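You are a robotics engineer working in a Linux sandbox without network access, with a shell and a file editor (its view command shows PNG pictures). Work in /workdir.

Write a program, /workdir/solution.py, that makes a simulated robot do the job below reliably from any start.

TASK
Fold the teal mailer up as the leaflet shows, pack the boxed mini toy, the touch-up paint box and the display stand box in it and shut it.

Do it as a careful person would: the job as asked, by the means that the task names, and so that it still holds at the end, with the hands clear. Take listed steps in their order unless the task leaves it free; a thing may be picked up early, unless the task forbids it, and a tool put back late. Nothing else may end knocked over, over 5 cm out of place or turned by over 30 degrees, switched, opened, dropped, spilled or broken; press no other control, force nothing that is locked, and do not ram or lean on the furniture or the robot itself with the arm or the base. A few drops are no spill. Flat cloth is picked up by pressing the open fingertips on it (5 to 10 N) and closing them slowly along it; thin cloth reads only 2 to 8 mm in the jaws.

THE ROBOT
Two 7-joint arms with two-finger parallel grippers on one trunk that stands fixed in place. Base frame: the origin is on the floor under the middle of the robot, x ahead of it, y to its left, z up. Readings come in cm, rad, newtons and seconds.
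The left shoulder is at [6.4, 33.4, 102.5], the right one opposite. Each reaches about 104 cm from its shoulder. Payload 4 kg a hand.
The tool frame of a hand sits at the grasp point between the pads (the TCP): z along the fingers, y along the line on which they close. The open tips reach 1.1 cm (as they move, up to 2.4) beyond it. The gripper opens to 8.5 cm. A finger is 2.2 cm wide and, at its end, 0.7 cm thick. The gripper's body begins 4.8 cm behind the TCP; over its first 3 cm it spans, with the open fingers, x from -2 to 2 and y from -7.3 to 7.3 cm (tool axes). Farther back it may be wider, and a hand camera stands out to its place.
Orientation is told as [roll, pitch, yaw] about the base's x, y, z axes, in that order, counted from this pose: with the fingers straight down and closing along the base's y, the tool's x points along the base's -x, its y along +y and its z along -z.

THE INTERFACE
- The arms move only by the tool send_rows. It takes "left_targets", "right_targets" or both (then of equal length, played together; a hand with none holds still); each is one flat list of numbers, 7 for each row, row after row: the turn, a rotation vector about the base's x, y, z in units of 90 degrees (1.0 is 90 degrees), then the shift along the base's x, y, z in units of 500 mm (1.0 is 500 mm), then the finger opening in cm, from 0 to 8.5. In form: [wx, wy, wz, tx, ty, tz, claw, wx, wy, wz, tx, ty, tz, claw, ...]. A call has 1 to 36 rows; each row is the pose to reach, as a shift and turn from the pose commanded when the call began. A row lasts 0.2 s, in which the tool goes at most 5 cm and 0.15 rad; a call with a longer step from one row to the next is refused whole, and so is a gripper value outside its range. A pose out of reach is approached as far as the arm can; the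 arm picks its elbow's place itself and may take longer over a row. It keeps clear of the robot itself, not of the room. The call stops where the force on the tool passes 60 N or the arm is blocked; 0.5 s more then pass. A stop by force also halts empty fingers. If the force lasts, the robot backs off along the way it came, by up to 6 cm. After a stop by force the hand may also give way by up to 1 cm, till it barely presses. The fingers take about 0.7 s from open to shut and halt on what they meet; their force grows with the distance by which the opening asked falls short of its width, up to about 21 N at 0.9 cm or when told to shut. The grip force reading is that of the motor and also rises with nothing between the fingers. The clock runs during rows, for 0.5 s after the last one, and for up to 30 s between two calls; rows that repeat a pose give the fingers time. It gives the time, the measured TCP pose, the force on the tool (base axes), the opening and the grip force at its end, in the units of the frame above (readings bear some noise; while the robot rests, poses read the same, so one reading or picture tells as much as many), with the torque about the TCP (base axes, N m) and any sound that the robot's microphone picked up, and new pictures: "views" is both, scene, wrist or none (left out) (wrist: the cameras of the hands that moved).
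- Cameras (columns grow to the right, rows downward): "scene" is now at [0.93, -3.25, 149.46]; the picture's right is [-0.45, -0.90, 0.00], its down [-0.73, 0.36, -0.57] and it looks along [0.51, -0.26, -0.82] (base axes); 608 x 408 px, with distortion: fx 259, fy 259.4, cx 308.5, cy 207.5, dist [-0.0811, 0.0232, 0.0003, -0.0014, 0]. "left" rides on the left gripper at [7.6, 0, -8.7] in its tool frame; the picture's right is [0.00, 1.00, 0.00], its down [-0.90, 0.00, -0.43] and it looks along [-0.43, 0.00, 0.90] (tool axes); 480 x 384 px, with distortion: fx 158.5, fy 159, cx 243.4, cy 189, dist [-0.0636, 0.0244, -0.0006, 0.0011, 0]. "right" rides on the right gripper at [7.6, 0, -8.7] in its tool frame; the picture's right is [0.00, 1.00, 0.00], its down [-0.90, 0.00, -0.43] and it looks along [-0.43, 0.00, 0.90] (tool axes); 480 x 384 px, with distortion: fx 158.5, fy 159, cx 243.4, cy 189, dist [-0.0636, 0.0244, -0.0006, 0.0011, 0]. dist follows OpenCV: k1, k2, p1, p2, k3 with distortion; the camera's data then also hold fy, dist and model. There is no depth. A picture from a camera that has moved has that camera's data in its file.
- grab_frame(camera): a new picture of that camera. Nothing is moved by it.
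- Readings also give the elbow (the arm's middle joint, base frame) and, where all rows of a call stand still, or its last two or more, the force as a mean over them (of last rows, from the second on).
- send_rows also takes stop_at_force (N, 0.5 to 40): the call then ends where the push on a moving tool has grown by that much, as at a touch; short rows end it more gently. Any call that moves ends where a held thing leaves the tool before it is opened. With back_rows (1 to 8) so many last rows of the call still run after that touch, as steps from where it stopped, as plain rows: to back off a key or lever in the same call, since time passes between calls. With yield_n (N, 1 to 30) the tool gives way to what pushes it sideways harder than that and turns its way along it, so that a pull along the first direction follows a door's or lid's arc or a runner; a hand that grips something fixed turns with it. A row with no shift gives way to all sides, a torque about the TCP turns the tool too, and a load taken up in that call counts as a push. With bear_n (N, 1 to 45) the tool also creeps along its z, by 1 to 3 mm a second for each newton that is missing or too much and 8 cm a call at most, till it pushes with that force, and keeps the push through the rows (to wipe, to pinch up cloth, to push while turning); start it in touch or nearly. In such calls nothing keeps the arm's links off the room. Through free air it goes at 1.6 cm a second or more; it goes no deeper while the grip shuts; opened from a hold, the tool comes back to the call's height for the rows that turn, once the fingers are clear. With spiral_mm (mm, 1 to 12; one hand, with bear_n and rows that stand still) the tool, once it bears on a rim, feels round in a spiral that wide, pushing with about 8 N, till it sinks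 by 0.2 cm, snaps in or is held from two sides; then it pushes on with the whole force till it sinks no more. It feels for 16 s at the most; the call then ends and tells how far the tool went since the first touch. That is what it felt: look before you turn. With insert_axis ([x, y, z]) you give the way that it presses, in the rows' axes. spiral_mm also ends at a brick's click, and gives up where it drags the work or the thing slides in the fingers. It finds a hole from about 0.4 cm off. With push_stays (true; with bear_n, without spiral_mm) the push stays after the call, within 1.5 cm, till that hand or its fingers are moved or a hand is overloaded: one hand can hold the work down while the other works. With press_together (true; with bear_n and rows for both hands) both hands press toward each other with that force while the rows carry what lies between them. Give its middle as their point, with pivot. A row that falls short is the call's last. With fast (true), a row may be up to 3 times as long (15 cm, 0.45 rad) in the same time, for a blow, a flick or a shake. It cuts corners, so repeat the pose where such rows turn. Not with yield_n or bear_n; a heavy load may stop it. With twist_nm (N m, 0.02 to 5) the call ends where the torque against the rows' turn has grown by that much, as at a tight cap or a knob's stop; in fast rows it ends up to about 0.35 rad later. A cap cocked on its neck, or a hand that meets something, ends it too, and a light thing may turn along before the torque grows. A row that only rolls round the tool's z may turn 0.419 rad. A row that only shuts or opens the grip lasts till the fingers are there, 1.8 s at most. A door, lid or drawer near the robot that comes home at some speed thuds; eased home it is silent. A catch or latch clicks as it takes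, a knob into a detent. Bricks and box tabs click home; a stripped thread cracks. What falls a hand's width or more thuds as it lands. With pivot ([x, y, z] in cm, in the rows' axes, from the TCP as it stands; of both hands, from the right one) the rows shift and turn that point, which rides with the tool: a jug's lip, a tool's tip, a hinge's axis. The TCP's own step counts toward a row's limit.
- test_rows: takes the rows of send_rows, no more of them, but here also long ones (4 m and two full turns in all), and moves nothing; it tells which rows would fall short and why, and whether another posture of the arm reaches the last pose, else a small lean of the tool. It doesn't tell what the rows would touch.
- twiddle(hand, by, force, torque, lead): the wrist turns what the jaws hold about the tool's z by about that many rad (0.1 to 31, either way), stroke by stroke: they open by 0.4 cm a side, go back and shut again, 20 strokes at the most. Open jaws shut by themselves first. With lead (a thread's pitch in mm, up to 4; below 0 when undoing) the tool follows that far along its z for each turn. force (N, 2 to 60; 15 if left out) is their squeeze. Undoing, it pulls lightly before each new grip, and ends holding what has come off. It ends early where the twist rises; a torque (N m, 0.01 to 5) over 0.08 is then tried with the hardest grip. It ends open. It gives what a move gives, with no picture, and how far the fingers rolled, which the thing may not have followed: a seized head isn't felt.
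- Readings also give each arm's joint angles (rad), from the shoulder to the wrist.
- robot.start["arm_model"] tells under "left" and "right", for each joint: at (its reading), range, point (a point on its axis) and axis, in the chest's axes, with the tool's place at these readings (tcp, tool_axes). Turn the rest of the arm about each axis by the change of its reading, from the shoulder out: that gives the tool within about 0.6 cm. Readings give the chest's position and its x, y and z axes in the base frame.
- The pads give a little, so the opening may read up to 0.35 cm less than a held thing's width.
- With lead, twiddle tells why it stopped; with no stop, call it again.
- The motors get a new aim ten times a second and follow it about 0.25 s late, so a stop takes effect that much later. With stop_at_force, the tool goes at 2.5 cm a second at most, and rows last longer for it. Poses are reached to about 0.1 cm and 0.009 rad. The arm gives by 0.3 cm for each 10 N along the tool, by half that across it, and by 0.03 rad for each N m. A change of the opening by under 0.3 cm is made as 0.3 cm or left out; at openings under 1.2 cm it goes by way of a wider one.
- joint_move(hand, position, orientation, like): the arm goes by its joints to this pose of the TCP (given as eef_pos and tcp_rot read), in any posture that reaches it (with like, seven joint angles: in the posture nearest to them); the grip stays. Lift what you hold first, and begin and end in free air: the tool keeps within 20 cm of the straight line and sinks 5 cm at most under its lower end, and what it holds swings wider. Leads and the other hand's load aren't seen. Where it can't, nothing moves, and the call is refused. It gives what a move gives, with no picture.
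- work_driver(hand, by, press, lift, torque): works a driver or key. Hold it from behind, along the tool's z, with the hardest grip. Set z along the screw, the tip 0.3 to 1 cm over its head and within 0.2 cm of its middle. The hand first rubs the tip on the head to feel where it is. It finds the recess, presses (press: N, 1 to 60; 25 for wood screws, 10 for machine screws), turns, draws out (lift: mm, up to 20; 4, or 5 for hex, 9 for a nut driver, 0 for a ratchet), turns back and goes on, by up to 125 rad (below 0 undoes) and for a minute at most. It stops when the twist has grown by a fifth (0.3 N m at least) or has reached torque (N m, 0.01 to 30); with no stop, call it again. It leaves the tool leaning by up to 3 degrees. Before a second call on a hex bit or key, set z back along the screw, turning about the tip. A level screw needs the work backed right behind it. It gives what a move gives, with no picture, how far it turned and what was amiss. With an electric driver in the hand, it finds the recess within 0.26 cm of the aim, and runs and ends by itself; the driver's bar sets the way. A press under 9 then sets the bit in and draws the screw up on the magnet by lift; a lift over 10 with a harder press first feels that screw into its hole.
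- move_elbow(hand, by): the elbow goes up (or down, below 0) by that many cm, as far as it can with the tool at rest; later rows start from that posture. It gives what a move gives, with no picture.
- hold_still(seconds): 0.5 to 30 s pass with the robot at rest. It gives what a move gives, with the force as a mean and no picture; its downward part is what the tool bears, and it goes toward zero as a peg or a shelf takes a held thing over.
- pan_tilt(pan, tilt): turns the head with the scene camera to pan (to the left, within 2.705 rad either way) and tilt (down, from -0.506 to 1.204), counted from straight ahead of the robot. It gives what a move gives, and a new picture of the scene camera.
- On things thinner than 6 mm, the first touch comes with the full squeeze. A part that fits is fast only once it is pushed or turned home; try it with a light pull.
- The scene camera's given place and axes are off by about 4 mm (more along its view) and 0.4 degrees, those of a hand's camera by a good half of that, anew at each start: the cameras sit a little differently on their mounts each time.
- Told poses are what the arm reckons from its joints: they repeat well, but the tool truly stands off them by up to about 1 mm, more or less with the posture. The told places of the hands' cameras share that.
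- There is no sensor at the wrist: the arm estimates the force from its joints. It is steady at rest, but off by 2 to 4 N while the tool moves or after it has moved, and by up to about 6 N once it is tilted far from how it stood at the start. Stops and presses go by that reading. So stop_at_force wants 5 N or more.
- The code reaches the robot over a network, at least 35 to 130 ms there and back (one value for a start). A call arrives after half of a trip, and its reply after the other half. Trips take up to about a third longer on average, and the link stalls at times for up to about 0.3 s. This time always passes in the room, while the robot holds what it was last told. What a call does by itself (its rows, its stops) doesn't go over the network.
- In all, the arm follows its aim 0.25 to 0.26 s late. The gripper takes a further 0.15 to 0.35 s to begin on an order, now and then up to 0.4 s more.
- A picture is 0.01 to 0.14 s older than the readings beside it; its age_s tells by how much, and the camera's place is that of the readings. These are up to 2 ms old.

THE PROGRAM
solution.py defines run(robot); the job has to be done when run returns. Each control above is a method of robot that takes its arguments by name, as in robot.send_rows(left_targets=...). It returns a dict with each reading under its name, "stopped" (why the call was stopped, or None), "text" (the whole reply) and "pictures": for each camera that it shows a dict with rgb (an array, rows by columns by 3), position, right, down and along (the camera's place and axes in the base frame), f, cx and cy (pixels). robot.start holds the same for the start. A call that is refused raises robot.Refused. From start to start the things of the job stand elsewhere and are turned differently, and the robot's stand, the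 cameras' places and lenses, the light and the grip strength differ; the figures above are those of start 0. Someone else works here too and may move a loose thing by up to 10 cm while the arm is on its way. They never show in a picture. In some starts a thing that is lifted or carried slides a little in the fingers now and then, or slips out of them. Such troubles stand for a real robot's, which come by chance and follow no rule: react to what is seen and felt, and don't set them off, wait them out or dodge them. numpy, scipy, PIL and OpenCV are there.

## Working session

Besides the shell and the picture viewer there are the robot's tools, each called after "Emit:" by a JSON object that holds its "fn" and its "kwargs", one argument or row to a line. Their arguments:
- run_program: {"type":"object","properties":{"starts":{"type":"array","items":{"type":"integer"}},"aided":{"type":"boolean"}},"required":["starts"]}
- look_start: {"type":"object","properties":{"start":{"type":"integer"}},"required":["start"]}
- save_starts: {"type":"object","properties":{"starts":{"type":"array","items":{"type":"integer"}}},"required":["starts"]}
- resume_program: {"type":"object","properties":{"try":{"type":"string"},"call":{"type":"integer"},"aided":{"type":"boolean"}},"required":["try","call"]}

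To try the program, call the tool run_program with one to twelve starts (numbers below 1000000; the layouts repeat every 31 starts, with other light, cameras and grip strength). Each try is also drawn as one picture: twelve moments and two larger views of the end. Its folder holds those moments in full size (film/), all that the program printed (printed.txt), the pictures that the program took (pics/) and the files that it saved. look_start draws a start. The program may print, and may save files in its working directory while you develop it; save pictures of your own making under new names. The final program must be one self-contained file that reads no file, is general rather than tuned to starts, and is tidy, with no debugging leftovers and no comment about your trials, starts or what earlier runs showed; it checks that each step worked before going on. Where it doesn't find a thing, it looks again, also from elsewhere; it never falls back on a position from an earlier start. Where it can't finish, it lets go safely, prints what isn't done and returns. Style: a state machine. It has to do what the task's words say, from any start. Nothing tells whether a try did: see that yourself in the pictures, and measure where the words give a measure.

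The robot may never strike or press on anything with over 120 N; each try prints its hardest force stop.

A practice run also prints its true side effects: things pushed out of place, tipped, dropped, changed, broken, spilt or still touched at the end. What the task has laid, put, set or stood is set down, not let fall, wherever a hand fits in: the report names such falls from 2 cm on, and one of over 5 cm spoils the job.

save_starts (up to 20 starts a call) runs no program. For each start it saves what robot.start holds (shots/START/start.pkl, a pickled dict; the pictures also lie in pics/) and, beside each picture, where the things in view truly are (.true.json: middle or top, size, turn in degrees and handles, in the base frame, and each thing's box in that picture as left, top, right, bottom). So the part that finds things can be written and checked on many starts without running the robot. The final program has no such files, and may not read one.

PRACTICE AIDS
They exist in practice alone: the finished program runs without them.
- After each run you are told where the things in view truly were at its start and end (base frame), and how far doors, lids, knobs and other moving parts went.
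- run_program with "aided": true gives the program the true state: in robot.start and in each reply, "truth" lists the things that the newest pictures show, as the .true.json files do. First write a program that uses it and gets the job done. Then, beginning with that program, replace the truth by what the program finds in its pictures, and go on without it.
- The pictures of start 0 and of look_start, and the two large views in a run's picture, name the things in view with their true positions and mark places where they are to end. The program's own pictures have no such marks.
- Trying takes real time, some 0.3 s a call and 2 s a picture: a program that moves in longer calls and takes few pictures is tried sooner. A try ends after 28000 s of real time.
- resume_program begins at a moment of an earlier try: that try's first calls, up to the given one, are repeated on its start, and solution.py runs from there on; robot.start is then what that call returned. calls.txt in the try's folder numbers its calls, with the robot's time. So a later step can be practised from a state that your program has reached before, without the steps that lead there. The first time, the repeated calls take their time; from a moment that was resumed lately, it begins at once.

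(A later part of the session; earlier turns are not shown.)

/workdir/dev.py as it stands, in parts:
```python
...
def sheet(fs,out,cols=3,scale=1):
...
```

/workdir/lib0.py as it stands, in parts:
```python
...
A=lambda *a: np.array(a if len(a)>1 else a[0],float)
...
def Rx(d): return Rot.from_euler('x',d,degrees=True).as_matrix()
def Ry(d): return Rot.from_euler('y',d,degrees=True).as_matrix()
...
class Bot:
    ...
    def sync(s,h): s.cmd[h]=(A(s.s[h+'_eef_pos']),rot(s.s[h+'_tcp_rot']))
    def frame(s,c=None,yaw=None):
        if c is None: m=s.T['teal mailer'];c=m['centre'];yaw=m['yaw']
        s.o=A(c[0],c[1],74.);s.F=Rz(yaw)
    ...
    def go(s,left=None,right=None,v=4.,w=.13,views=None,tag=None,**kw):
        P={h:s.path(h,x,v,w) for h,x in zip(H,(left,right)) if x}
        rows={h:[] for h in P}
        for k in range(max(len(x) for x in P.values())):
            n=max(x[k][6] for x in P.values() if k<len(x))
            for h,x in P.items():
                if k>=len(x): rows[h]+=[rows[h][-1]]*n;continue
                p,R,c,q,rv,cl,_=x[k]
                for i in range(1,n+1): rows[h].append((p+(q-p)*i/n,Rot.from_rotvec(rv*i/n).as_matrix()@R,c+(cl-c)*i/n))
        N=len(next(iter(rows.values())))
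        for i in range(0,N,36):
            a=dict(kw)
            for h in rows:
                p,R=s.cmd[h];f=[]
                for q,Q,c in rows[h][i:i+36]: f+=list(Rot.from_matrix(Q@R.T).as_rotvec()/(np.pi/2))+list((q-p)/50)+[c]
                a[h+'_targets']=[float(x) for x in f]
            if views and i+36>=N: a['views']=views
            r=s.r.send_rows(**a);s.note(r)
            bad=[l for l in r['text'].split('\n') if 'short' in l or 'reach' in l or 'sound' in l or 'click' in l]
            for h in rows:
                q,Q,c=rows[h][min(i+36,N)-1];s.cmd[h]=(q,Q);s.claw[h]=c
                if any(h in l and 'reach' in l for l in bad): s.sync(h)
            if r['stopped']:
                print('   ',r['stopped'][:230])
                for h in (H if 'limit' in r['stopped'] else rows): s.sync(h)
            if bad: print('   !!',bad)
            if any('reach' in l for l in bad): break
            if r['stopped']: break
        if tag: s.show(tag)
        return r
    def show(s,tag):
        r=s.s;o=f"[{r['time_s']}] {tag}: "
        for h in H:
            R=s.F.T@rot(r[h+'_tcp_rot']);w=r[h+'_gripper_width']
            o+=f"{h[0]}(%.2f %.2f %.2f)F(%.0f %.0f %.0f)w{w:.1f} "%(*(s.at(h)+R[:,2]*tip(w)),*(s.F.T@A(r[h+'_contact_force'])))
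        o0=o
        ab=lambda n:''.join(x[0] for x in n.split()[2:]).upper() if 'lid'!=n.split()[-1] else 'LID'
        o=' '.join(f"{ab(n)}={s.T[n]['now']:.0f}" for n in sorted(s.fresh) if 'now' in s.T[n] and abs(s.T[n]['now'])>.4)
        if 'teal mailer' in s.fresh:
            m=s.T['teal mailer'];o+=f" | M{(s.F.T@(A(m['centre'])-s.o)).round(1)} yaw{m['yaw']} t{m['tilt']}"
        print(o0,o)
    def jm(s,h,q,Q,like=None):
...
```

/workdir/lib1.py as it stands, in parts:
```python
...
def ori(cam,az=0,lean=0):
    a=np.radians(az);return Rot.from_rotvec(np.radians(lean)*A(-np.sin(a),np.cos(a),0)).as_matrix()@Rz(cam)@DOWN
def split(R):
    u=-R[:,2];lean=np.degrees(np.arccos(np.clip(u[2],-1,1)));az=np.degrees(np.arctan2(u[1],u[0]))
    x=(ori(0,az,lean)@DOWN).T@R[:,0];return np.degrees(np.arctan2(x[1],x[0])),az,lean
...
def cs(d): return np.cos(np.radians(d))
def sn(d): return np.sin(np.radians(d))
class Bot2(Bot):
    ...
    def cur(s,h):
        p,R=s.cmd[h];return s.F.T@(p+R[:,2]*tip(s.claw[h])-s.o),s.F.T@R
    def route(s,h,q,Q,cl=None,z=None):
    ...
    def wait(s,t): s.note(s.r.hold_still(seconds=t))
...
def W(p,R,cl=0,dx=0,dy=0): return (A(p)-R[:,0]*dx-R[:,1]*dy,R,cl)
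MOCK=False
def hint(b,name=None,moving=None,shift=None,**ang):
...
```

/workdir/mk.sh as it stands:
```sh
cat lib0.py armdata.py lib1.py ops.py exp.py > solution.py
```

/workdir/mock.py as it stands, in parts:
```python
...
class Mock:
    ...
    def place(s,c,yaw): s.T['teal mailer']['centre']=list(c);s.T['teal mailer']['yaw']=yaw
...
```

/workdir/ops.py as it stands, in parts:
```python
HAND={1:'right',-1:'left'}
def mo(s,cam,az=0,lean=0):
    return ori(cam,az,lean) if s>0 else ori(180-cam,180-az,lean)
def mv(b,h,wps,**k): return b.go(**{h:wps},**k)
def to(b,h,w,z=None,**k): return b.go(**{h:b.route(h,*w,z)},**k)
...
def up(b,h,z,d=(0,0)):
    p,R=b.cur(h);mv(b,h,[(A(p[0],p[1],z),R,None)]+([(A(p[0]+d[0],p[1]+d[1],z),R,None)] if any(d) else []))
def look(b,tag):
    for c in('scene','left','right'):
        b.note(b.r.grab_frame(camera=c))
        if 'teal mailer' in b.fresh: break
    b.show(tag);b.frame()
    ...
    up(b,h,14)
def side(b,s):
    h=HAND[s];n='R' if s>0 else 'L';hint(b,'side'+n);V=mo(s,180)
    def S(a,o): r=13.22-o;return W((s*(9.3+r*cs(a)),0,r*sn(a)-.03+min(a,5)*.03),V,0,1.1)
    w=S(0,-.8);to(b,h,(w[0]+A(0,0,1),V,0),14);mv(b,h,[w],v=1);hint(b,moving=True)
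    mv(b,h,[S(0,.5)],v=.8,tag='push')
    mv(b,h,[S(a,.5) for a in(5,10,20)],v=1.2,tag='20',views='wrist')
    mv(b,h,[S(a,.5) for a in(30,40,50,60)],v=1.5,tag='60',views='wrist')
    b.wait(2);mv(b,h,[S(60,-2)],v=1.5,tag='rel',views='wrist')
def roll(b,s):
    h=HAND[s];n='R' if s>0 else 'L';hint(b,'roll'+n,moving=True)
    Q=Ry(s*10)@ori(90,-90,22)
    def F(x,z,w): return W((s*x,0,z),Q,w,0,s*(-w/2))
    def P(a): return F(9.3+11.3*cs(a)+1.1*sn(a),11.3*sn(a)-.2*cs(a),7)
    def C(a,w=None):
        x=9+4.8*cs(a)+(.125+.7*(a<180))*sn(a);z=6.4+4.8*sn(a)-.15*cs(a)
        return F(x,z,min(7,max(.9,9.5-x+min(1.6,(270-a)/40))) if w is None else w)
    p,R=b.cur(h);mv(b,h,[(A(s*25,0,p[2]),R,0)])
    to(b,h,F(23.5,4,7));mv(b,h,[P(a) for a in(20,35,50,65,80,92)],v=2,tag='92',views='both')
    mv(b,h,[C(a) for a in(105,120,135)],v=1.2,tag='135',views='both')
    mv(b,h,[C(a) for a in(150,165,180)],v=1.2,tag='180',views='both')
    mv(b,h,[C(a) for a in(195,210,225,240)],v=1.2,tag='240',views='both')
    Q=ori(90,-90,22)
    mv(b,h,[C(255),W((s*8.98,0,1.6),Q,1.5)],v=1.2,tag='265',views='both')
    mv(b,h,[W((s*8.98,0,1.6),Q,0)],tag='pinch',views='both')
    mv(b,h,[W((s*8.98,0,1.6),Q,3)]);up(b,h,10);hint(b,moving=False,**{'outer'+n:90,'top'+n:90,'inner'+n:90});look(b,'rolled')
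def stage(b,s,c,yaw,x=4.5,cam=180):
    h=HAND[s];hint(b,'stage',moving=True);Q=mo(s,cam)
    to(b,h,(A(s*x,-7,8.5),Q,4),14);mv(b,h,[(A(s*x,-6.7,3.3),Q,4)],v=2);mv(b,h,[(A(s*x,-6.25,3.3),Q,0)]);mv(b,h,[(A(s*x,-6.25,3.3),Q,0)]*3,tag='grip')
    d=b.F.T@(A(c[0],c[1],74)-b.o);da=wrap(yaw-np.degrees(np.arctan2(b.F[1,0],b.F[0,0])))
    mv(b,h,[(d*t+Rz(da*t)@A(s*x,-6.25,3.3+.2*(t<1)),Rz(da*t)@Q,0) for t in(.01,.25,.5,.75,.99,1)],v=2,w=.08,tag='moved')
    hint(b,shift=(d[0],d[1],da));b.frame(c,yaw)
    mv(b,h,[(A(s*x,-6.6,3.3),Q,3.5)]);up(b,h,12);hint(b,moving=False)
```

View /workdir/runs/026_start21/film.png

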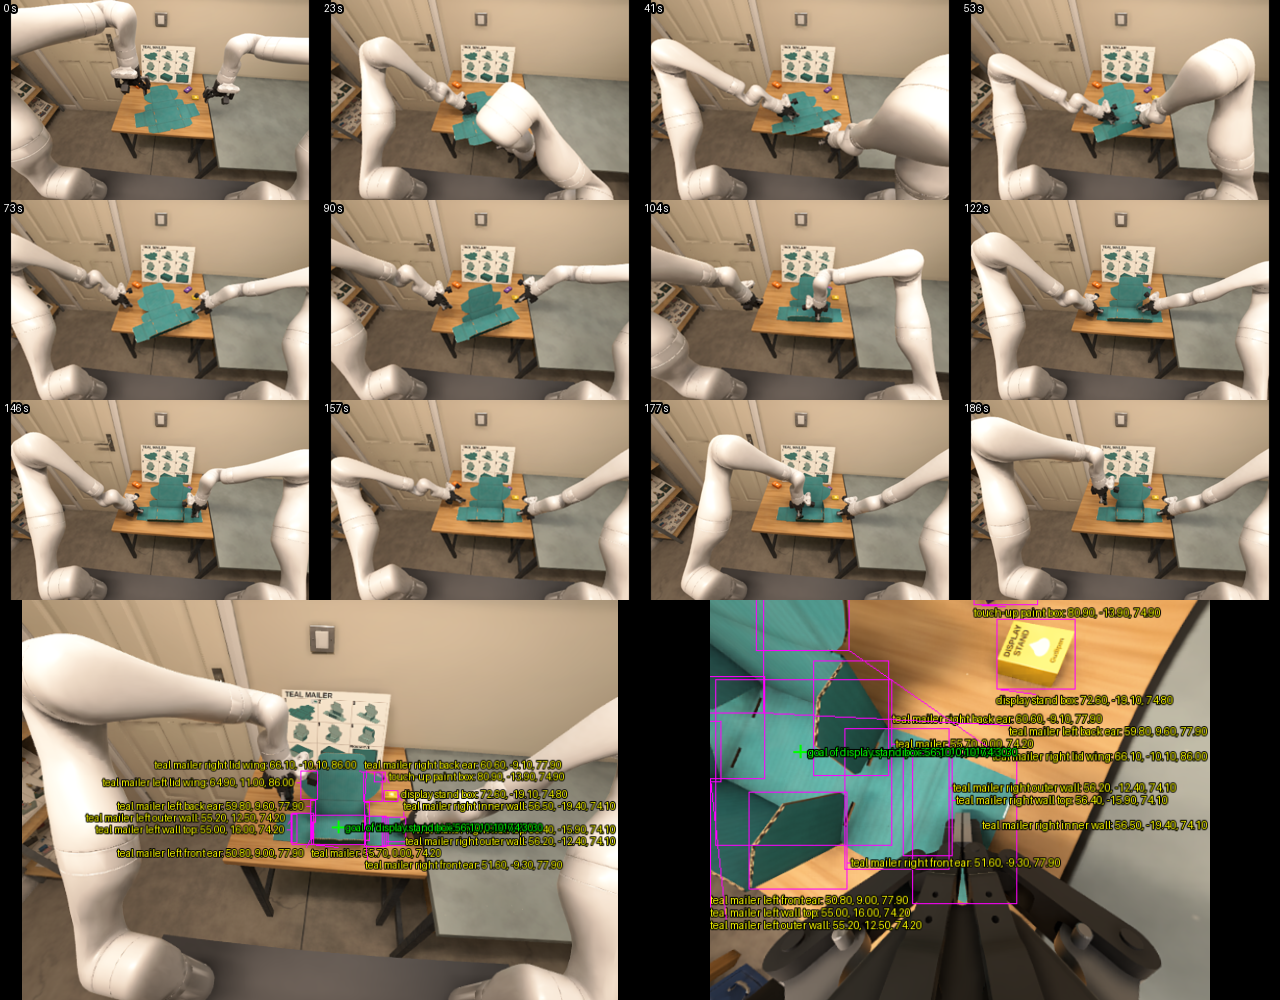

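```bash
cd /workdir && python3 - <<'EOF'
s=open('ops.py').read()
s=s.replace("""if any(d) else []))
""","""if any(d) else []))
    if np.linalg.norm(b.cmd[h][0]-A(b.s[h+'_eef_pos']))>.4: b.sync(h)
""")
open('ops.py','w').write(s)
EOF
cat > exp.py <<'EOF'
def run(robot):
    b=Bot2(robot)
    if MOCK: robot.place((55.7,0,74),-88);b.frame();b.go(left=b.route('left',(-15,-3,14),mo(-1,180,0,5),0,25),right=b.route('right',(19.6,0,.5),mo(1,110,-50,30),0,25));hint(b,front=72,back=72,frontearL=85,frontearR=85,backearL=85,backearR=85)
    else: b.F=np.eye(3);b.o=A(0,0,74);look(b,'start')
    side(b,-1);roll(b,-1)
EOF
sh mk.sh; python3 mock.py 21
```

```text
(no output)
```

Emit:
{"fn": "resume_program", "kwargs": {
  "try": "runs/026_start21",
  "call": 73,
  "aided": true
}}

```text
start 21: the program ran to its end; ended at 221 s after 19 calls; force stops 0; side effects: mailer right inner is still touched; picture: runs/027_start21/film.png
truly, at the start (base frame, cm): teal mailer middle [55.5, 1.6, 74.1], turned -72.0 degrees; boxed mini toy middle [82.6, 28.8, 75.3], turned -33.0 degrees; teal mailer inside top [55.9, 1.7, 74.3], turned -72.0 degrees; touch-up paint box middle [80.9, -13.9, 74.9], turned -131.0 degrees; display stand box middle [72.6, -19.1, 74.8], turned 2.0 degrees; teal mailer right front ear middle [50.4, -12.4, 74.1], turned to -0.0 degrees (shut 90.0, open 0.0); teal mailer right inner wall middle [61.4, -16.9, 74.1], turned to 0.0 degrees (shut 90.0, open 0.0); teal mailer right wall top middle [60.4, -13.6, 74.1], turned to 0.0 degrees (shut 90.0, open 0.0); teal mailer right outer wall middle [59.3, -10.3, 74.1], turned to 0.0 degrees (shut 90.0, open 0.0); teal mailer front wall middle [46.7, -1.2, 74.1], turned to 0.0 degrees (shut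 90.0, open 0.0); teal mailer left front ear middle [43.2, 10.0, 74.1], turned to -0.0 degrees (shut 90.0, open 0.0); teal mailer left inner wall middle [49.6, 20.1, 74.1], turned to 0.0 degrees (shut 90.0, open 0.0); teal mailer right back ear middle [67.8, -6.8, 74.1], turned to 0.0 degrees (shut 90.0, open 0.0); teal mailer left wall top middle [50.6, 16.8, 74.1], turned to 0.0 degrees (shut 90.0, open 0.0); teal mailer left outer wall middle [51.7, 13.5, 74.1], turned to 0.0 degrees (shut 90.0, open 0.0); teal mailer left back ear middle [60.7, 15.6, 74.1], turned to 0.0 degrees (shut 90.0, open 0.0)
truly, at the end (base frame, cm): teal mailer middle [55.7, 0.0, 74.2], turned -88.0 degrees; teal mailer inside top [56.1, 0.1, 74.3], turned -88.0 degrees; touch-up paint box middle [80.9, -13.9, 74.9], turned -131.0 degrees; display stand box middle [72.6, -19.1, 74.8], turned 2.0 degrees; teal mailer right inner wall middle [56.5, -19.3, 74.1], turned to 0.2 degrees (shut 90.0, open 0.0); teal mailer right wall top middle [56.4, -15.9, 74.1], turned to -0.2 degrees (shut 90.0, open 0.0); teal mailer right outer wall middle [56.2, -12.4, 74.2], turned to -0.0 degrees (shut 90.0, open 0.0); teal mailer left front ear middle [50.8, 9.0, 77.9], turned to 85.8 degrees (shut 90.0, open 0.0); teal mailer left back ear middle [59.8, 9.6, 77.9], turned to 81.5 degrees (shut 90.0, open 0.0); teal mailer left lid wing middle [65.0, 11.0, 86.0], turned to 5.2 degrees (shut 90.0, open 0.0); teal mailer right back ear middle [60.6, -9.1, 77.9], turned to 82.1 degrees (shut 90.0, open 0.0); teal mailer right front ear middle [51.6, -9.3, 77.9], turned to 87.3 degrees (shut 90.0, open 0.0); teal mailer left outer wall middle [55.2, 12.5, 74.2], turned to 0.0 degrees (shut 90.0, open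 0.0); teal mailer lid middle [65.6, 0.5, 85.9], turned to 0.8 degrees (shut 90.0, open 0.0); teal mailer left wall top middle [55.0, 16.0, 74.2], turned to -0.1 degrees (shut 90.0, open 0.0); teal mailer front wall middle [48.6, -0.3, 77.1], turned to 71.6 degrees (shut 90.0, open 0.0)
truly, parts that move: teal mailer right front ear turns from 90 (shut) to 0 (open) degrees: -0 at the start, -0.5 to 149.1 on the way, 87.3 at the end; teal mailer right inner wall turns from 90 (shut) to 0 (open) degrees: 0 at the start, 0 to 0.2 on the way, 0.2 at the end; teal mailer right wall top turns from 90 (shut) to 0 (open) degrees: 0 at the start, -0.2 to 0 on the way, -0.2 at the end; teal mailer right outer wall turns from 90 (shut) to 0 (open) degrees: 0 at the start, 0 to 0.1 on the way, -0 at the end; teal mailer front wall turns from 90 (shut) to 0 (open) degrees: 0 at the start, 0 to 90.7 on the way, 71.6 at the end; teal mailer left front ear turns from 90 (shut) to 0 (open) degrees: -0 at the start, -0.5 to 147.2 on the way, 85.8 at the end; teal mailer left inner wall turns from 90 (shut) to 0 (open) degrees: 0 at the start, 0 to 0.1 on the way, 0.1 at the end; teal mailer right back ear turns from 90 (shut) to 0 (open) degrees: 0 at the start, -1.2 to 140.8 on the way, 82.1 at the end
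[185.8] start: l(51.92 14.94 14.08)F(0 0 1)w0.0 r(57.28 -19.48 0.71)F(-7 -3 33)w0.0  LBE=82 LFE=86 LLW=5 RBE=82 RFE=87 | M[55.7  0.   0.2] yaw-88.0 t0
[190.3] push: l(-23.47 -0.04 -0.04)F(-3 -1 3)w0.0 r(19.53 0.90 0.71)F(3 -7 32)w0.0  LBE=82 LFE=86 RBE=82 RFE=87 | M[0.  0.  0.2] yaw-88.0 t0
[191.9] 20: l(-22.32 -0.05 4.43)F(-3 -0 1)w0.0 r(19.53 0.90 0.71)F(3 -7 33)w0.0  LBE=82 LFE=86 LLW=5 RBE=82 RFE=87 | M[0.  0.  0.2] yaw-88.0 t0
[194.1] 60: l(-16.79 0.02 11.07)F(1 -2 2)w0.0 r(19.53 0.90 0.71)F(3 -7 32)w0.0  LBE=82 LFE=86 LLW=5 RBE=82 RFE=87 | M[0.  0.  0.2] yaw-88.0 t0
[197.8] rel: l(-18.05 0.02 13.33)F(-1 -2 -1)w0.0 r(19.53 0.90 0.71)F(3 -7 32)w0.0  LBE=82 LFE=86 LLW=5 RBE=82 RFE=87 | M[0.  0.  0.2] yaw-88.0 t0
[207.8] 92: l(-13.43 0.04 10.70)F(-0 -0 3)w7.1 r(19.53 0.91 0.71)F(3 -7 32)w0.0  LBE=82 LFE=86 LLW=5 RBE=82 RFE=87 | M[0.  0.  0.2] yaw-88.0 t0
[210.1] 135: l(-8.64 0.00 9.45)F(-1 0 1)w4.9 r(19.53 0.91 0.71)F(3 -8 33)w0.0  LBE=82 LFE=86 LLW=5 LID=1 RBE=82 RFE=87 | M[0.  0.  0.2] yaw-88.0 t0
[212.0] 180: l(-7.63 0.03 5.99)F(0 1 2)w7.0 r(19.53 0.91 0.71)F(3 -7 33)w0.0  BW=72 FW=72 LBE=82 LFE=86 LLW=5 RBE=82 RFE=87 | M[0.  0.  0.2] yaw-88.0 t0
[213.6] 240: l(-8.37 0.08 2.01)F(1 -0 1)w3.7 r(19.53 0.91 0.71)F(3 -8 33)w0.0  BW=72 FW=72 LBE=82 LFE=86 RBE=82 RFE=87 | M[0.  0.  0.2] yaw-88.0 t0
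[214.9] 265: l(-8.97 0.04 1.65)F(1 -2 2)w1.6 r(19.53 0.91 0.71)F(3 -7 33)w0.0  BW=72 FW=72 LBE=84 LFE=86 RBE=82 RFE=87 | M[0.  0.  0.2] yaw-88.0 t0
[216.1] pinch: l(-9.04 0.07 1.59)F(1 -1 2)w0.3 r(19.53 0.91 0.71)F(3 -7 33)w0.0  BW=72 FW=72 LBE=90 LFE=90 RBE=82 RFE=87 | M[0.  0.  0.2] yaw-88.0 t0
[220.3] rolled: l(-9.02 0.10 9.99)F(1 -1 -0)w3.0 r(19.53 0.92 0.71)F(3 -7 33)w0.0  FW=72 LBE=82 LFE=86 LLW=5 LID=1 RBE=82 RFE=87 | M[0.  0.  0.2] yaw-88.0 t0
```

```bash
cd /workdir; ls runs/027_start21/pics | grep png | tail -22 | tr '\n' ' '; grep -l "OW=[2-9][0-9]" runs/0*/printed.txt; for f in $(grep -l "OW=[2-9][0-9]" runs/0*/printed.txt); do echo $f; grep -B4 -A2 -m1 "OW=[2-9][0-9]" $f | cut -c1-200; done
```

```text
100_scene.png 101_scene.png 105_left.png 106_left.png 109_left.png 112_left.png 112_scene.png 113_left.png 113_scene.png 114_left.png 114_scene.png 115_left.png 115_scene.png 116_left.png 116_scene.png 117_left.png 117_scene.png 120_scene.png 
```

```bash
cd /workdir && for n in 004 005 006 007 008 009 010; do echo == $n; head -12 runs/${n}_start3/printed.txt | cut -c1-210; done; python3 -c "
from dev import *
sheet(['runs/027_start21/pics/105_left.png','runs/027_start21/pics/112_left.png','runs/027_start21/pics/114_left.png','runs/027_start21/pics/116_left.png'],'tmp/a.png',2,1.2)"
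```

```text
== 004
['Refused', 'start']
time_s: 2.5
left_eef_pos: [80.41, 15.87, 100.61]
left_tcp_rot: [0.0, -0.63, 0.789]
left_contact_force: [1.0, 0.9, 2.4]
left_moment: [-0.25, 0.34, 0.06]
left_gripper_width: 8.51
left_gripper_force: 0.1
left_joint angles: [0.393, 1.114, -0.398, 0.351, 0.965, 1.531, 1.854]
left_elbow: [40.99, 19.1, 121.3]
right_eef_pos: [45.87, -29.3, 104.73]
right_tcp_rot: [0.0, -0.002, -0.004]
== 005
<class 'list'>
   !! ['right hand out of reach, approached as far as the arm can: row 8 (row 8: joint 7 at its end (1 is at the shoulder); short by 2.5 cm and 0.052 rad)']
[3.4] above: l tip[-1.000e-02  1.970e+00  1.203e+01] F[-2.  -1.   0.9] w0.0 r tip[22.47 -1.76 13.33] F[-0.2  0.7  0.5] w0.0 
        | M[0.  0.  0.1] yaw-52.0 t0
   !! ['right hand out of reach, approached as far as the arm can: row 16 (row 16: joint 7 at its end (1 is at the shoulder); short by 0.3 cm and 0.017 rad)']
   !! ['right hand out of reach, approached as far as the arm can: row 1 (row 1: joint 7 at its end (1 is at the shoulder); short by 3.6 cm and 0.035 rad)']
Traceback (most recent call last):
  File "solution.py", line 83, in run
== 006
<class 'list'>
   jm right [-0.099, 0.953, -0.59, 0.756, 0.469, 1.527, 0.367] None
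[9.5] above: l tip[-0.05  2.01  1.46] F[-2.2 -0.7  0.4] w0.0 r tip[24.53 -0.03  1.47] F[ 1.5  0.2 -0.7] w0.0 
        | M[0.  0.  0.1] yaw-52.0 t0
   stopped stopped in row 11 (right hand): the force on the tool changed by as much as was asked; the commanded pose now lies on the row's line, as far along as the tool got
[12.2] table: l tip[-0.02  1.99  1.51] F[-2.5 -1.4  0.3] w0.0 r tip[24.53 -0.05  0.01] F[-0.2  1.   1.2] w0.0 
        | M[0.  0.  0.1] yaw-52.0 t0
time_s: 12.2
left_eef_pos: [56.75, -7.32, 77.85]
left_tcp_rot: [0.004, -0.338, -0.913]
left_contact_force: [-2.6, 1.1, 0.3]
left_moment: [-0.12, -0.32, 0.22]
== 007
   jm right [-0.099, 0.953, -0.59, 0.756, 0.469, 1.527, 0.367] None
[10.9] hold: l tip[-1.92  2.03  0.52] F[-4.6 -1.4 13.2] w0.0 r tip[24.54 -0.04  0.06] F[-0.4  0.7  0.2] w0.0 
        | M[0.  0.  0.1] yaw-52.0 t0
[12.9] x=23.2: l tip[-1.92  2.03  0.52] F[-4.6 -1.4 13.2] w0.0 r tip[23.18  0.02  0.1 ] F[1.9 1.5 0.1] w0.0 
        | M[0.  0.  0.1] yaw-52.0 t0
[14.1] x=23.0: l tip[-1.92  2.03  0.52] F[-4.5 -1.3 13.2] w0.0 r tip[23.05 -0.01  0.19] F[2.2 0.2 2.3] w0.0 
        | M[0.  0.  0.1] yaw-52.0 t0
[15.2] x=22.9: l tip[-1.91  2.02  0.52] F[-4.5 -1.3 13.2] w0.0 r tip[23.    0.01  0.21] F[ 2.7 -0.2  3.5] w0.0 
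        | M[0.  0.  0.1] yaw-52.0 t0
[16.6] a=10: l tip[-1.91  2.02  0.52] F[-4.6 -1.4 13.1] w0.0 r tip[22.79  0.05  1.21] F[-0.6  0.7 -2.2] w0.0 
        | M[0.  0.  0.1] yaw-52.0 t0
[18.0] a=20: l tip[-1.91  2.02  0.52] F[-4.5 -1.4 13.1] w0.0 r tip[22.49  0.02  2.25] F[ 1.3  1.2 -1.9] w0.0 
== 008
Traceback (most recent call last):
  File "solution.py", line 125, in run
    if k==0: b.jm('left',p,R)
             ~~~~^^^^^^^^^^^^
  File "solution.py", line 112, in jm
    r=s.r.joint_move(**a);s.note(r);s.cmd[h]=(p,Q);print('   jm',h,r[h+'_joint angles'],r['stopped'])
== 009
   jm left [-0.63, 1.283, -1.663, 1.775, 0.607, 0.62, -2.389] None
   jm right [0.187, 0.531, -0.492, 1.361, 0.253, 1.309, -0.682] None
[26.0] (1, 0, 0) 8.5: l tip[50.   -0.11 28.69] F[-5.4  2.2  0.4] w8.51 r tip[ 50.05 -10.    24.97] F[ 0.4  0.7 -0.4] w8.51 
        | M[55.7 -9.2  0.1] yaw-52.0 t0
[28.0] (1, 0, 0) 3: l tip[50.   -0.11 28.69] F[-5.4  2.2  0.5] w8.51 r tip[ 50.   -10.01  24.98] F[ 0.4 -0.6 -1.4] w2.96 
        | M[55.7 -9.2  0.1] yaw-52.0 t0
[30.5] (1, 0, 0) 0: l tip[50.   -0.11 28.69] F[-5.4  2.2  0.4] w8.51 r tip[ 49.97 -10.    25.02] F[ 0.6  0.3 -1.2] w0.0 
        | M[55.7 -9.2  0.1] yaw-52.0 t0
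[34.5] (0, -1, 0) 8.5: l tip[50.   -0.11 28.69] F[-5.4  2.2  0.4] w8.51 r tip[ 50.   -10.    25.01] F[0.5 1.  0.4] w8.51 
        | M[55.7 -9.2  0.1] yaw-52.0 t0
[36.6] (0, -1, 0) 3: l tip[50.   -0.11 28.69] F[-5.5  2.2  0.4] w8.51 r tip[ 50.01 -10.    25.01] F[ 1.3  0.  -0.3] w2.96 
        | M[55.7 -9.2  0.1] yaw-52.0 t0
== 010
   jm right [-0.099, 0.953, -0.59, 0.756, 0.469, 1.527, 0.367] None
[15.2] inner touch: l tip[-1.9   2.01  0.52] F[-8.8 -1.6 18.5] w0.0 r tip[19.52 -0.04  0.36] F[1.5 0.3 0.4] w6.04 
        | M[0.  0.  0.1] yaw-52.0 t0
[16.2] inner push: l tip[-1.9   2.01  0.52] F[-8.8 -1.6 18.5] w0.0 r tip[19.48 -0.01  0.38] F[4.4 1.1 0.1] w6.08 
        | M[0.  0.  0.1] yaw-52.0 t0
[18.6] inner lift: l tip[-1.89  2.01  0.52] F[-8.9 -1.6 18.5] w0.0 r tip[19.15 -0.03  2.62] F[ 5.2  1.7 -1.2] w6.08 
       RIW=6 ROW=5 RWT=6 | M[0.  0.  0.1] yaw-52.0 t0
[19.9] rel: l tip[-1.89  2.01  0.53] F[-6.5 -1.  17.9] w0.0 r tip[21.91 -0.04  8.29] F[1.2 0.6 0.5] w6.04 
        | M[0.  0.  0.1] yaw-52.0 t0
[25.3] narrow touch: l tip[-1.88  2.    0.53] F[-6.6 -1.  18. ] w0.0 r tip[23.63 -0.03  0.06] F[ 0.9 -0.7 -1.3] w0.0 
        | M[0.  0.  0.1] yaw-52.0 t0
[26.2] narrow push: l tip[-1.88  2.    0.53] F[-6.6 -1.1 18. ] w0.0 r tip[23.63 -0.03  0.03] F[ 3.7  0.8 -1.2] w0.0 
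```

View /workdir/tmp/a.png

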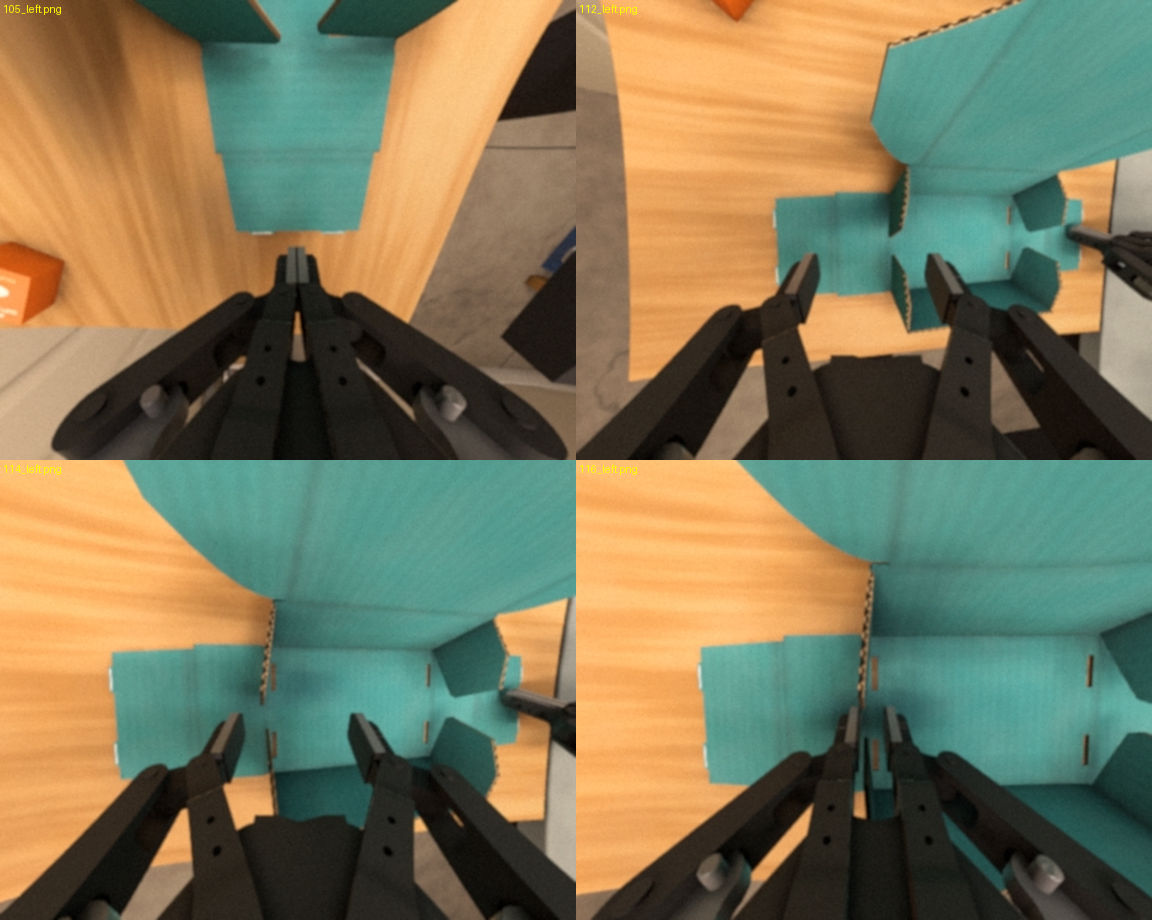

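```bash
cd /workdir && sed -n 12,40p runs/010_start3/printed.txt | cut -c1-210; tail -32 runs/010_start3/solution.py
```

```text
[26.2] narrow push: l tip[-1.88  2.    0.53] F[-6.6 -1.1 18. ] w0.0 r tip[23.63 -0.03  0.03] F[ 3.7  0.8 -1.2] w0.0 
        | M[0.  0.  0.1] yaw-52.0 t0
[28.6] narrow lift: l tip[-1.88  2.    0.53] F[-6.8 -1.1 18.1] w0.0 r tip[23.34 -0.07  2.31] F[ 6.2  1.7 -1.3] w0.0 
       RIW=6 ROW=4 RWT=7 | M[0.  0.  0.1] yaw-53.0 t0
[29.8] rel: l tip[-1.88  2.    0.53] F[-6.3 -0.9 17.6] w0.0 r tip[26.03 -0.05  8.07] F[ 0.1  1.3 -0.1] w0.0 
        | M[0.  0.  0.1] yaw-53.0 t0
        if 'teal mailer' in s.fresh:
            m=s.T['teal mailer'];o+=f" | M{(s.F.T@(A(m['centre'])-s.o)).round(1)} yaw{m['yaw']} t{m['tilt']}"
        print('      ',o)
    def jm(s,h,q,Q,like=None):
        Q=s.F@Q;p=s.o+s.F@A(q)-Q[:,2]*tip(s.claw[h])
        a=dict(hand=h,position=[float(x) for x in p],orientation=[float(x) for x in rpy(Q)])
        if like is not None or s.arm:
            j,e=s.arm[h].ik(p,Q,s.s[h+'_joint angles']) if like is None else (like,0)
            a['like']=[float(x) for x in np.clip(j,-3.05,3.05)]
        r=s.r.joint_move(**a);s.note(r);s.cmd[h]=(p,Q);print('   jm',h,r[h+'_joint angles'],r['stopped'])
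        if np.linalg.norm(A(r[h+'_eef_pos'])-p)>.3: print('   jm off');s.sync(h)
CAMP=A(7.6,0,-8.7);CAMR=np.array([[0,1,0],[-0.9025,0,-0.4306],[-0.4306,0,0.9025]]).T
def campose(c,look,down,claw=8.5):
    a=unit(A(look)-c);r=unit(np.cross(down,a));d=np.cross(a,r)
    R=np.array([r,d,a]).T@CAMR.T
    return A(c)-R@CAMP+R[:,2]*tip(claw),R
def run(robot):
    b=Bot(robot);b.frame((55.7,-9.2),-52.3)
    L=tool((.35,0,-1),(-1,0,0));Rr=tool((0,0,-1),(0,1,0));b.jm('right',(23,0,20),Rr)
    b.go(left=[((-2,2,12),L,0),((-2,2,1.5),L,0)])
    b.go(left=[((-2,2,-.6),L,0)],v=.5)
    def trial(name,Q,w,corner,z):
        off=Q@A(corner)
        P=lambda x,z:(A(x,0,z)-off,Q,w)
        b.go(right=[P(23.3,6),P(23.3,1),P(23.3,z)],v=2)
        b.go(right=[P(22.5,z)]*2,v=.3,tag=name+' touch')
        b.go(right=[P(22.25,z)]*2,v=.3,tag=name+' push')
        b.go(right=[P(22.25,.6),P(22.15,1.2),P(21.8,2.2)],v=.3,tag=name+' lift',views='wrist')
        b.go(right=[P(25,2.2),P(25,8)],tag='rel',views='wrist')
    trial('inner',Ry(5)@Rr,6,(0,3*np.sign(Rr[0,1]),0),0.02)
    Q=tool((0,0,-1),(1,0,0))
    trial('narrow',Q,0,(-1.1,0,0),0.0)
```

```bash
cd /workdir && python3 - <<'EOF'
s=open('ops.py').read()
i=s.index('def side(b,s):');j=s.index('def roll(b,s):')
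s=s[:i]+'''def side(b,s,o0=.5):
    h=HAND[s];n='R' if s>0 else 'L';hint(b,'side'+n)
    def S(a,o,l=0): r=13.22-o;return W((s*(9.3+r*cs(a)),0,r*sn(a)-.08),mo(s,180,0,l),0,1.1)
    w=S(0,-.8);to(b,h,(w[0]+A(0,0,1),w[1],0),14);mv(b,h,[w],v=1);hint(b,moving=True)
    mv(b,h,[S(0,o0)],v=.5,tag='push')
    mv(b,h,[S(1.4,o0+.05,8),S(3,o0+.1,17),S(4.8,o0+.2,27),S(6.3,o0+.4,35)],v=.3,w=.05,tag='rock',views='wrist')
    mv(b,h,[S(10,1.8,35),S(20,2.5,35)],v=.8,tag='20',views='wrist')
    mv(b,h,[S(a,2.5,32) for a in(30,45,60)],v=1.5,tag='60',views='both')
    b.wait(2);mv(b,h,[S(45,2.5,32),S(30,2.5,32),S(20,-2,32)],v=2,tag='rel',views='both')
'''+s[j:]
s=s.replace("p,R=b.cur(h);mv(b,h,[(A(s*25,0,p[2]),R,0)])\n    to(b,h,F(23.5,4,7))","p,R=b.cur(h);mv(b,h,[(A(s*26,0,p[2]),R,0)])\n    to(b,h,F(23.5,4,7))")
open('ops.py','w').write(s)
s=open('lib0.py').read()
s=s.replace("print(o0,o)","print(o0,o.replace(' LFE=-0','').replace(' RFE=-0',''))")
s=s.replace("""ab=lambda n:""","""act=getattr(s,'act',None)
        if act: o0=f"[{r['time_s']}] {tag}: "+[x for x in o.split(': ')[1].replace(' r(','|r(').split('|') if x[0]==act[0]][0]
        last=s.__dict__.setdefault('last',{});ch=[n for n in sorted(s.fresh) if 'now' in s.T[n] and abs(s.T[n]['now']-last.get(n,0))>1.5]
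        for n in ch: last[n]=s.T[n]['now']
        ab=lambda n:""")
s=s.replace("for n in sorted(s.fresh) if 'now' in s.T[n] and abs(s.T[n]['now'])>.4)","for n in ch)")
s=s.replace("        if tag: s.show(tag)\n","        s.act=list(rows)[0] if len(rows)==1 else None\n        if tag: s.show(tag)\n")
open('lib0.py','w').write(s)
EOF
sh mk.sh; python3 mock.py 21
```

```text
(no output)
```

Emit:
{"fn": "resume_program", "kwargs": {
  "try": "runs/026_start21",
  "call": 73,
  "aided": true
}}

```text
start 21: the program ran to its end; ended at 221 s after 20 calls; force stops 0; side effects: mailer right inner is still touched; picture: runs/028_start21/film.png
truly, at the start (base frame, cm): teal mailer middle [55.5, 1.6, 74.1], turned -72.0 degrees; boxed mini toy middle [82.6, 28.8, 75.3], turned -33.0 degrees; teal mailer inside top [55.9, 1.7, 74.3], turned -72.0 degrees; touch-up paint box middle [80.9, -13.9, 74.9], turned -131.0 degrees; display stand box middle [72.6, -19.1, 74.8], turned 2.0 degrees; teal mailer right front ear middle [50.4, -12.4, 74.1], turned to -0.0 degrees (shut 90.0, open 0.0); teal mailer right inner wall middle [61.4, -16.9, 74.1], turned to 0.0 degrees (shut 90.0, open 0.0); teal mailer right wall top middle [60.4, -13.6, 74.1], turned to 0.0 degrees (shut 90.0, open 0.0); teal mailer right outer wall middle [59.3, -10.3, 74.1], turned to 0.0 degrees (shut 90.0, open 0.0); teal mailer front wall middle [46.7, -1.2, 74.1], turned to 0.0 degrees (shut 90.0, open 0.0); teal mailer left front ear middle [43.2, 10.0, 74.1], turned to -0.0 degrees (shut 90.0, open 0.0); teal mailer left inner wall middle [49.6, 20.1, 74.1], turned to 0.0 degrees (shut 90.0, open 0.0); teal mailer right back ear middle [67.8, -6.8, 74.1], turned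 to 0.0 degrees (shut 90.0, open 0.0); teal mailer left wall top middle [50.6, 16.8, 74.1], turned to 0.0 degrees (shut 90.0, open 0.0); teal mailer left outer wall middle [51.7, 13.5, 74.1], turned to 0.0 degrees (shut 90.0, open 0.0); teal mailer left back ear middle [60.7, 15.6, 74.1], turned to 0.0 degrees (shut 90.0, open 0.0)
truly, at the end (base frame, cm): teal mailer middle [55.9, -0.2, 74.2], turned -88.0 degrees; teal mailer inside top [56.3, -0.2, 74.3], turned -88.0 degrees; touch-up paint box middle [80.9, -13.9, 74.9], turned -131.0 degrees; display stand box middle [72.6, -19.1, 74.8], turned 2.0 degrees; teal mailer right inner wall middle [56.6, -19.6, 74.1], turned to 0.2 degrees (shut 90.0, open 0.0); teal mailer right wall top middle [56.5, -16.2, 74.1], turned to -0.2 degrees (shut 90.0, open 0.0); teal mailer right outer wall middle [56.4, -12.7, 74.2], turned to -0.0 degrees (shut 90.0, open 0.0); teal mailer left front ear middle [51.1, 8.8, 77.9], turned to 85.8 degrees (shut 90.0, open 0.0); teal mailer left back ear middle [60.1, 9.4, 77.9], turned to 81.7 degrees (shut 90.0, open 0.0); teal mailer left lid wing middle [65.2, 10.7, 86.0], turned to 5.2 degrees (shut 90.0, open 0.0); teal mailer right back ear middle [60.7, -9.4, 77.9], turned to 82.1 degrees (shut 90.0, open 0.0); teal mailer right front ear middle [51.7, -9.5, 77.9], turned to 87.3 degrees (shut 90.0, open 0.0); teal mailer left outer wall middle [55.4, 12.3, 74.2], turned to 0.1 degrees (shut 90.0, open 0.0); teal mailer left wall top middle [55.3, 15.8, 74.2], turned to -0.6 degrees (shut 90.0, open 0.0); teal mailer lid middle [65.8, 0.2, 85.9], turned to 0.8 degrees (shut 90.0, open 0.0); teal mailer front wall middle [48.8, -0.4, 77.1], turned to 71.6 degrees (shut 90.0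, open 0.0)
truly, parts that move: teal mailer right front ear turns from 90 (shut) to 0 (open) degrees: -0 at the start, -0 to 87.3 on the way, 87.3 at the end; teal mailer right inner wall turns from 90 (shut) to 0 (open) degrees: 0 at the start, 0 to 0.2 on the way, 0.2 at the end; teal mailer right wall top turns from 90 (shut) to 0 (open) degrees: 0 at the start, -0.2 to 0 on the way, -0.2 at the end; teal mailer right outer wall turns from 90 (shut) to 0 (open) degrees: 0 at the start, 0 to 0 on the way, -0 at the end; teal mailer front wall turns from 90 (shut) to 0 (open) degrees: 0 at the start, 0 to 71.6 on the way, 71.6 at the end; teal mailer left front ear turns from 90 (shut) to 0 (open) degrees: -0 at the start, -0 to 87.6 on the way, 85.8 at the end; teal mailer left inner wall turns from 90 (shut) to 0 (open) degrees: 0 at the start, 0 to 32 on the way, 20.5 at the end; teal mailer right back ear turns from 90 (shut) to 0 (open) degrees: 0 at the start, 0 to 82.1 on the way, 82.1 at the end
[185.8] start: l(51.92 14.94 14.08)F(0 0 1)w0.0 r(57.28 -19.48 0.71)F(-7 -3 33)w0.0  LBE=82 LFE=86 LLW=5 RBE=82 RFE=87 | M[55.7  0.   0.2] yaw-88.0 t0
[190.4] push: l(-23.47 0.00 -0.12)F(-3 -0 1)w0.0  | M[0.  0.  0.2] yaw-88.0 t0
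[193.9] rock: l(-23.10 0.11 0.56)F(-9 -1 2)w0.0 LIW=3 LOW=2 LWT=3 | M[0.  0.  0.1] yaw-88.0 t0
[195.5] 20: l(-21.49 0.36 3.41)F(-20 1 13)w0.0 LIW=32 LOW=-0 LWT=9 | M[0.2 0.2 0.1] yaw-88.0 t0
[197.3] 60: l(-15.65 0.03 8.64)F(-2 -1 0)w0.0 LIW=20 LWT=-1 | M[0.2 0.2 0.2] yaw-88.0 t0
[202.1] rel: l(-24.53 -0.04 4.49)F(-2 -1 0)w0.0  | M[0.2 0.2 0.1] yaw-88.0 t0
[209.9] 92: l(-13.50 -0.03 10.69)F(-3 1 -0)w7.1  | M[0.2 0.2 0.2] yaw-88.0 t0
[211.8] 135: l(-8.66 -0.08 9.36)F(-0 -0 2)w4.9 FW=72 | M[0.2 0.2 0.2] yaw-88.0 t0
[213.6] 180: l(-7.61 0.02 5.92)F(1 -1 1)w7.0 BW=72 | M[0.2 0.2 0.1] yaw-88.0 t0
[215.3] 240: l(-8.34 0.02 1.95)F(-0 -1 2)w3.7  | M[0.2 0.2 0.1] yaw-88.0 t0
[216.6] 265: l(-8.97 0.02 1.57)F(-1 -1 1)w1.5  | M[0.2 0.2 0.2] yaw-88.0 t0
[217.8] pinch: l(-8.99 0.04 1.62)F(-0 0 1)w0.3 LFE=88 | M[0.2 0.2 0.2] yaw-88.0 t0
[221.3] rolled: l(-9.04 -0.03 10.02)F(-0 0 1)w3.0 LFE=86 | M[0.2 0.2 0.2] yaw-88.0 t0
```

```bash
cd /workdir
python3 - <<'EOF'
s=open('ops.py').read()
i=s.index('def side(b,s,');j=s.index('def stage(b,s')
s=s[:i]+'''def GP(a,y=-6.25,w=0,dz=0,tilt=0,lean=32):
    E=Rx(tilt);return (A(a*3.7,y,dz)+E@A(0,0,4.0),E@mo(a,180,0,lean),w)
def grip(b,a,y0=-7.3):
    h=HAND[a];hint(b,'grip');w=GP(a,y0,4)
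    to(b,h,(w[0]+A(0,0,5),w[1],4),14);mv(b,h,[w],v=2);hint(b,moving=True);mv(b,h,[GP(a,-6.6,1.5),GP(a)]);mv(b,h,[GP(a)]*3,tag='grip')
def ungrip(b,a):
    h=HAND[a];mv(b,h,[GP(a,-6.6,3)]*2);up(b,h,13)
def roll(b,s):
    h=HAND[s];g=HAND[-s];n='R' if s>0 else 'L';hint(b,'roll'+n,moving=True)
    def F(x,z,w,l=10,t=22,y=0): return W((s*x,y,z),Ry(s*l)@ori(90,-90,t),w,0,s*(-w/2))
    def P(a,l,t,r=11.4,y=0): return F(9.3+r*cs(a)+.9*sn(a),r*sn(a)-.6*cs(a),0,l,t,y)
    def C(a,w=None):
        x=9+4.8*cs(a)+(.125+.7*(a<180))*sn(a);z=6.4+4.8*sn(a)-.15*cs(a)
        return F(x,z,min(6.6,max(.9,9.5-x+min(1.3,(270-a)/40))) if w is None else w)
    to(b,h,F(26,2,0,40,0,-1.5),14)
    mv(b,g,[GP(-s,dz=6,tilt=15)],v=1.5,tag='lifted',views='both')
    mv(b,h,[F(21.3,1.6,0,40,0,-1.5)],v=1.5,tag='under',views='wrist')
    b.go(**{g:[GP(-s,dz=2,tilt=5),GP(-s)],h:[P(15,40,0,11.8,-1),P(25,40,0,11.6)]},v=1,tag='25',views='both')
    mv(b,h,[P(35,40,4),P(45,40,8),P(60,33,14),P(75,22,19),P(92,10,22)],v=1.5,tag='92',views='both')
    mv(b,h,[C(a) for a in(105,120,135)],v=1.2,tag='135',views='both')
    mv(b,h,[C(a) for a in(150,165,180)],v=1.2,tag='180',views='both')
    mv(b,h,[C(a) for a in(195,210,225,240)],v=1.2,tag='240',views='both')
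    Q=ori(90,-90,22)
    mv(b,h,[C(255),W((s*8.98,0,1.6),Q,1.5)],v=1.2,tag='265',views='both')
    mv(b,h,[W((s*8.98,0,1.6),Q,0)],tag='pinch',views='both')
    mv(b,h,[W((s*8.98,0,1.6),Q,3)]);up(b,h,10);hint(b,moving=False,**{'outer'+n:90,'top'+n:90,'inner'+n:90});look(b,'rolled')
'''+s[j:]
open('ops.py','w').write(s)
EOF
cat > exp.py <<'EOF'
def run(robot):
    b=Bot2(robot)
    if MOCK: robot.place((55.7,0,74),-88);b.frame();b.go(left=b.route('left',(-15,-3,14),mo(-1,180,0,5),0,25),right=b.route('right',(19.6,0,.5),mo(1,110,-50,30),0,25));hint(b,front=72,back=72,frontearL=85,frontearR=85,backearL=85,backearR=85)
    else: b.F=np.eye(3);b.o=A(0,0,74);look(b,'start')
    up(b,'right',14);up(b,'left',14,(-10,0));grip(b,1);roll(b,-1)
EOF
sh mk.sh; python3 mock.py 21
```

```text
(no output)
```

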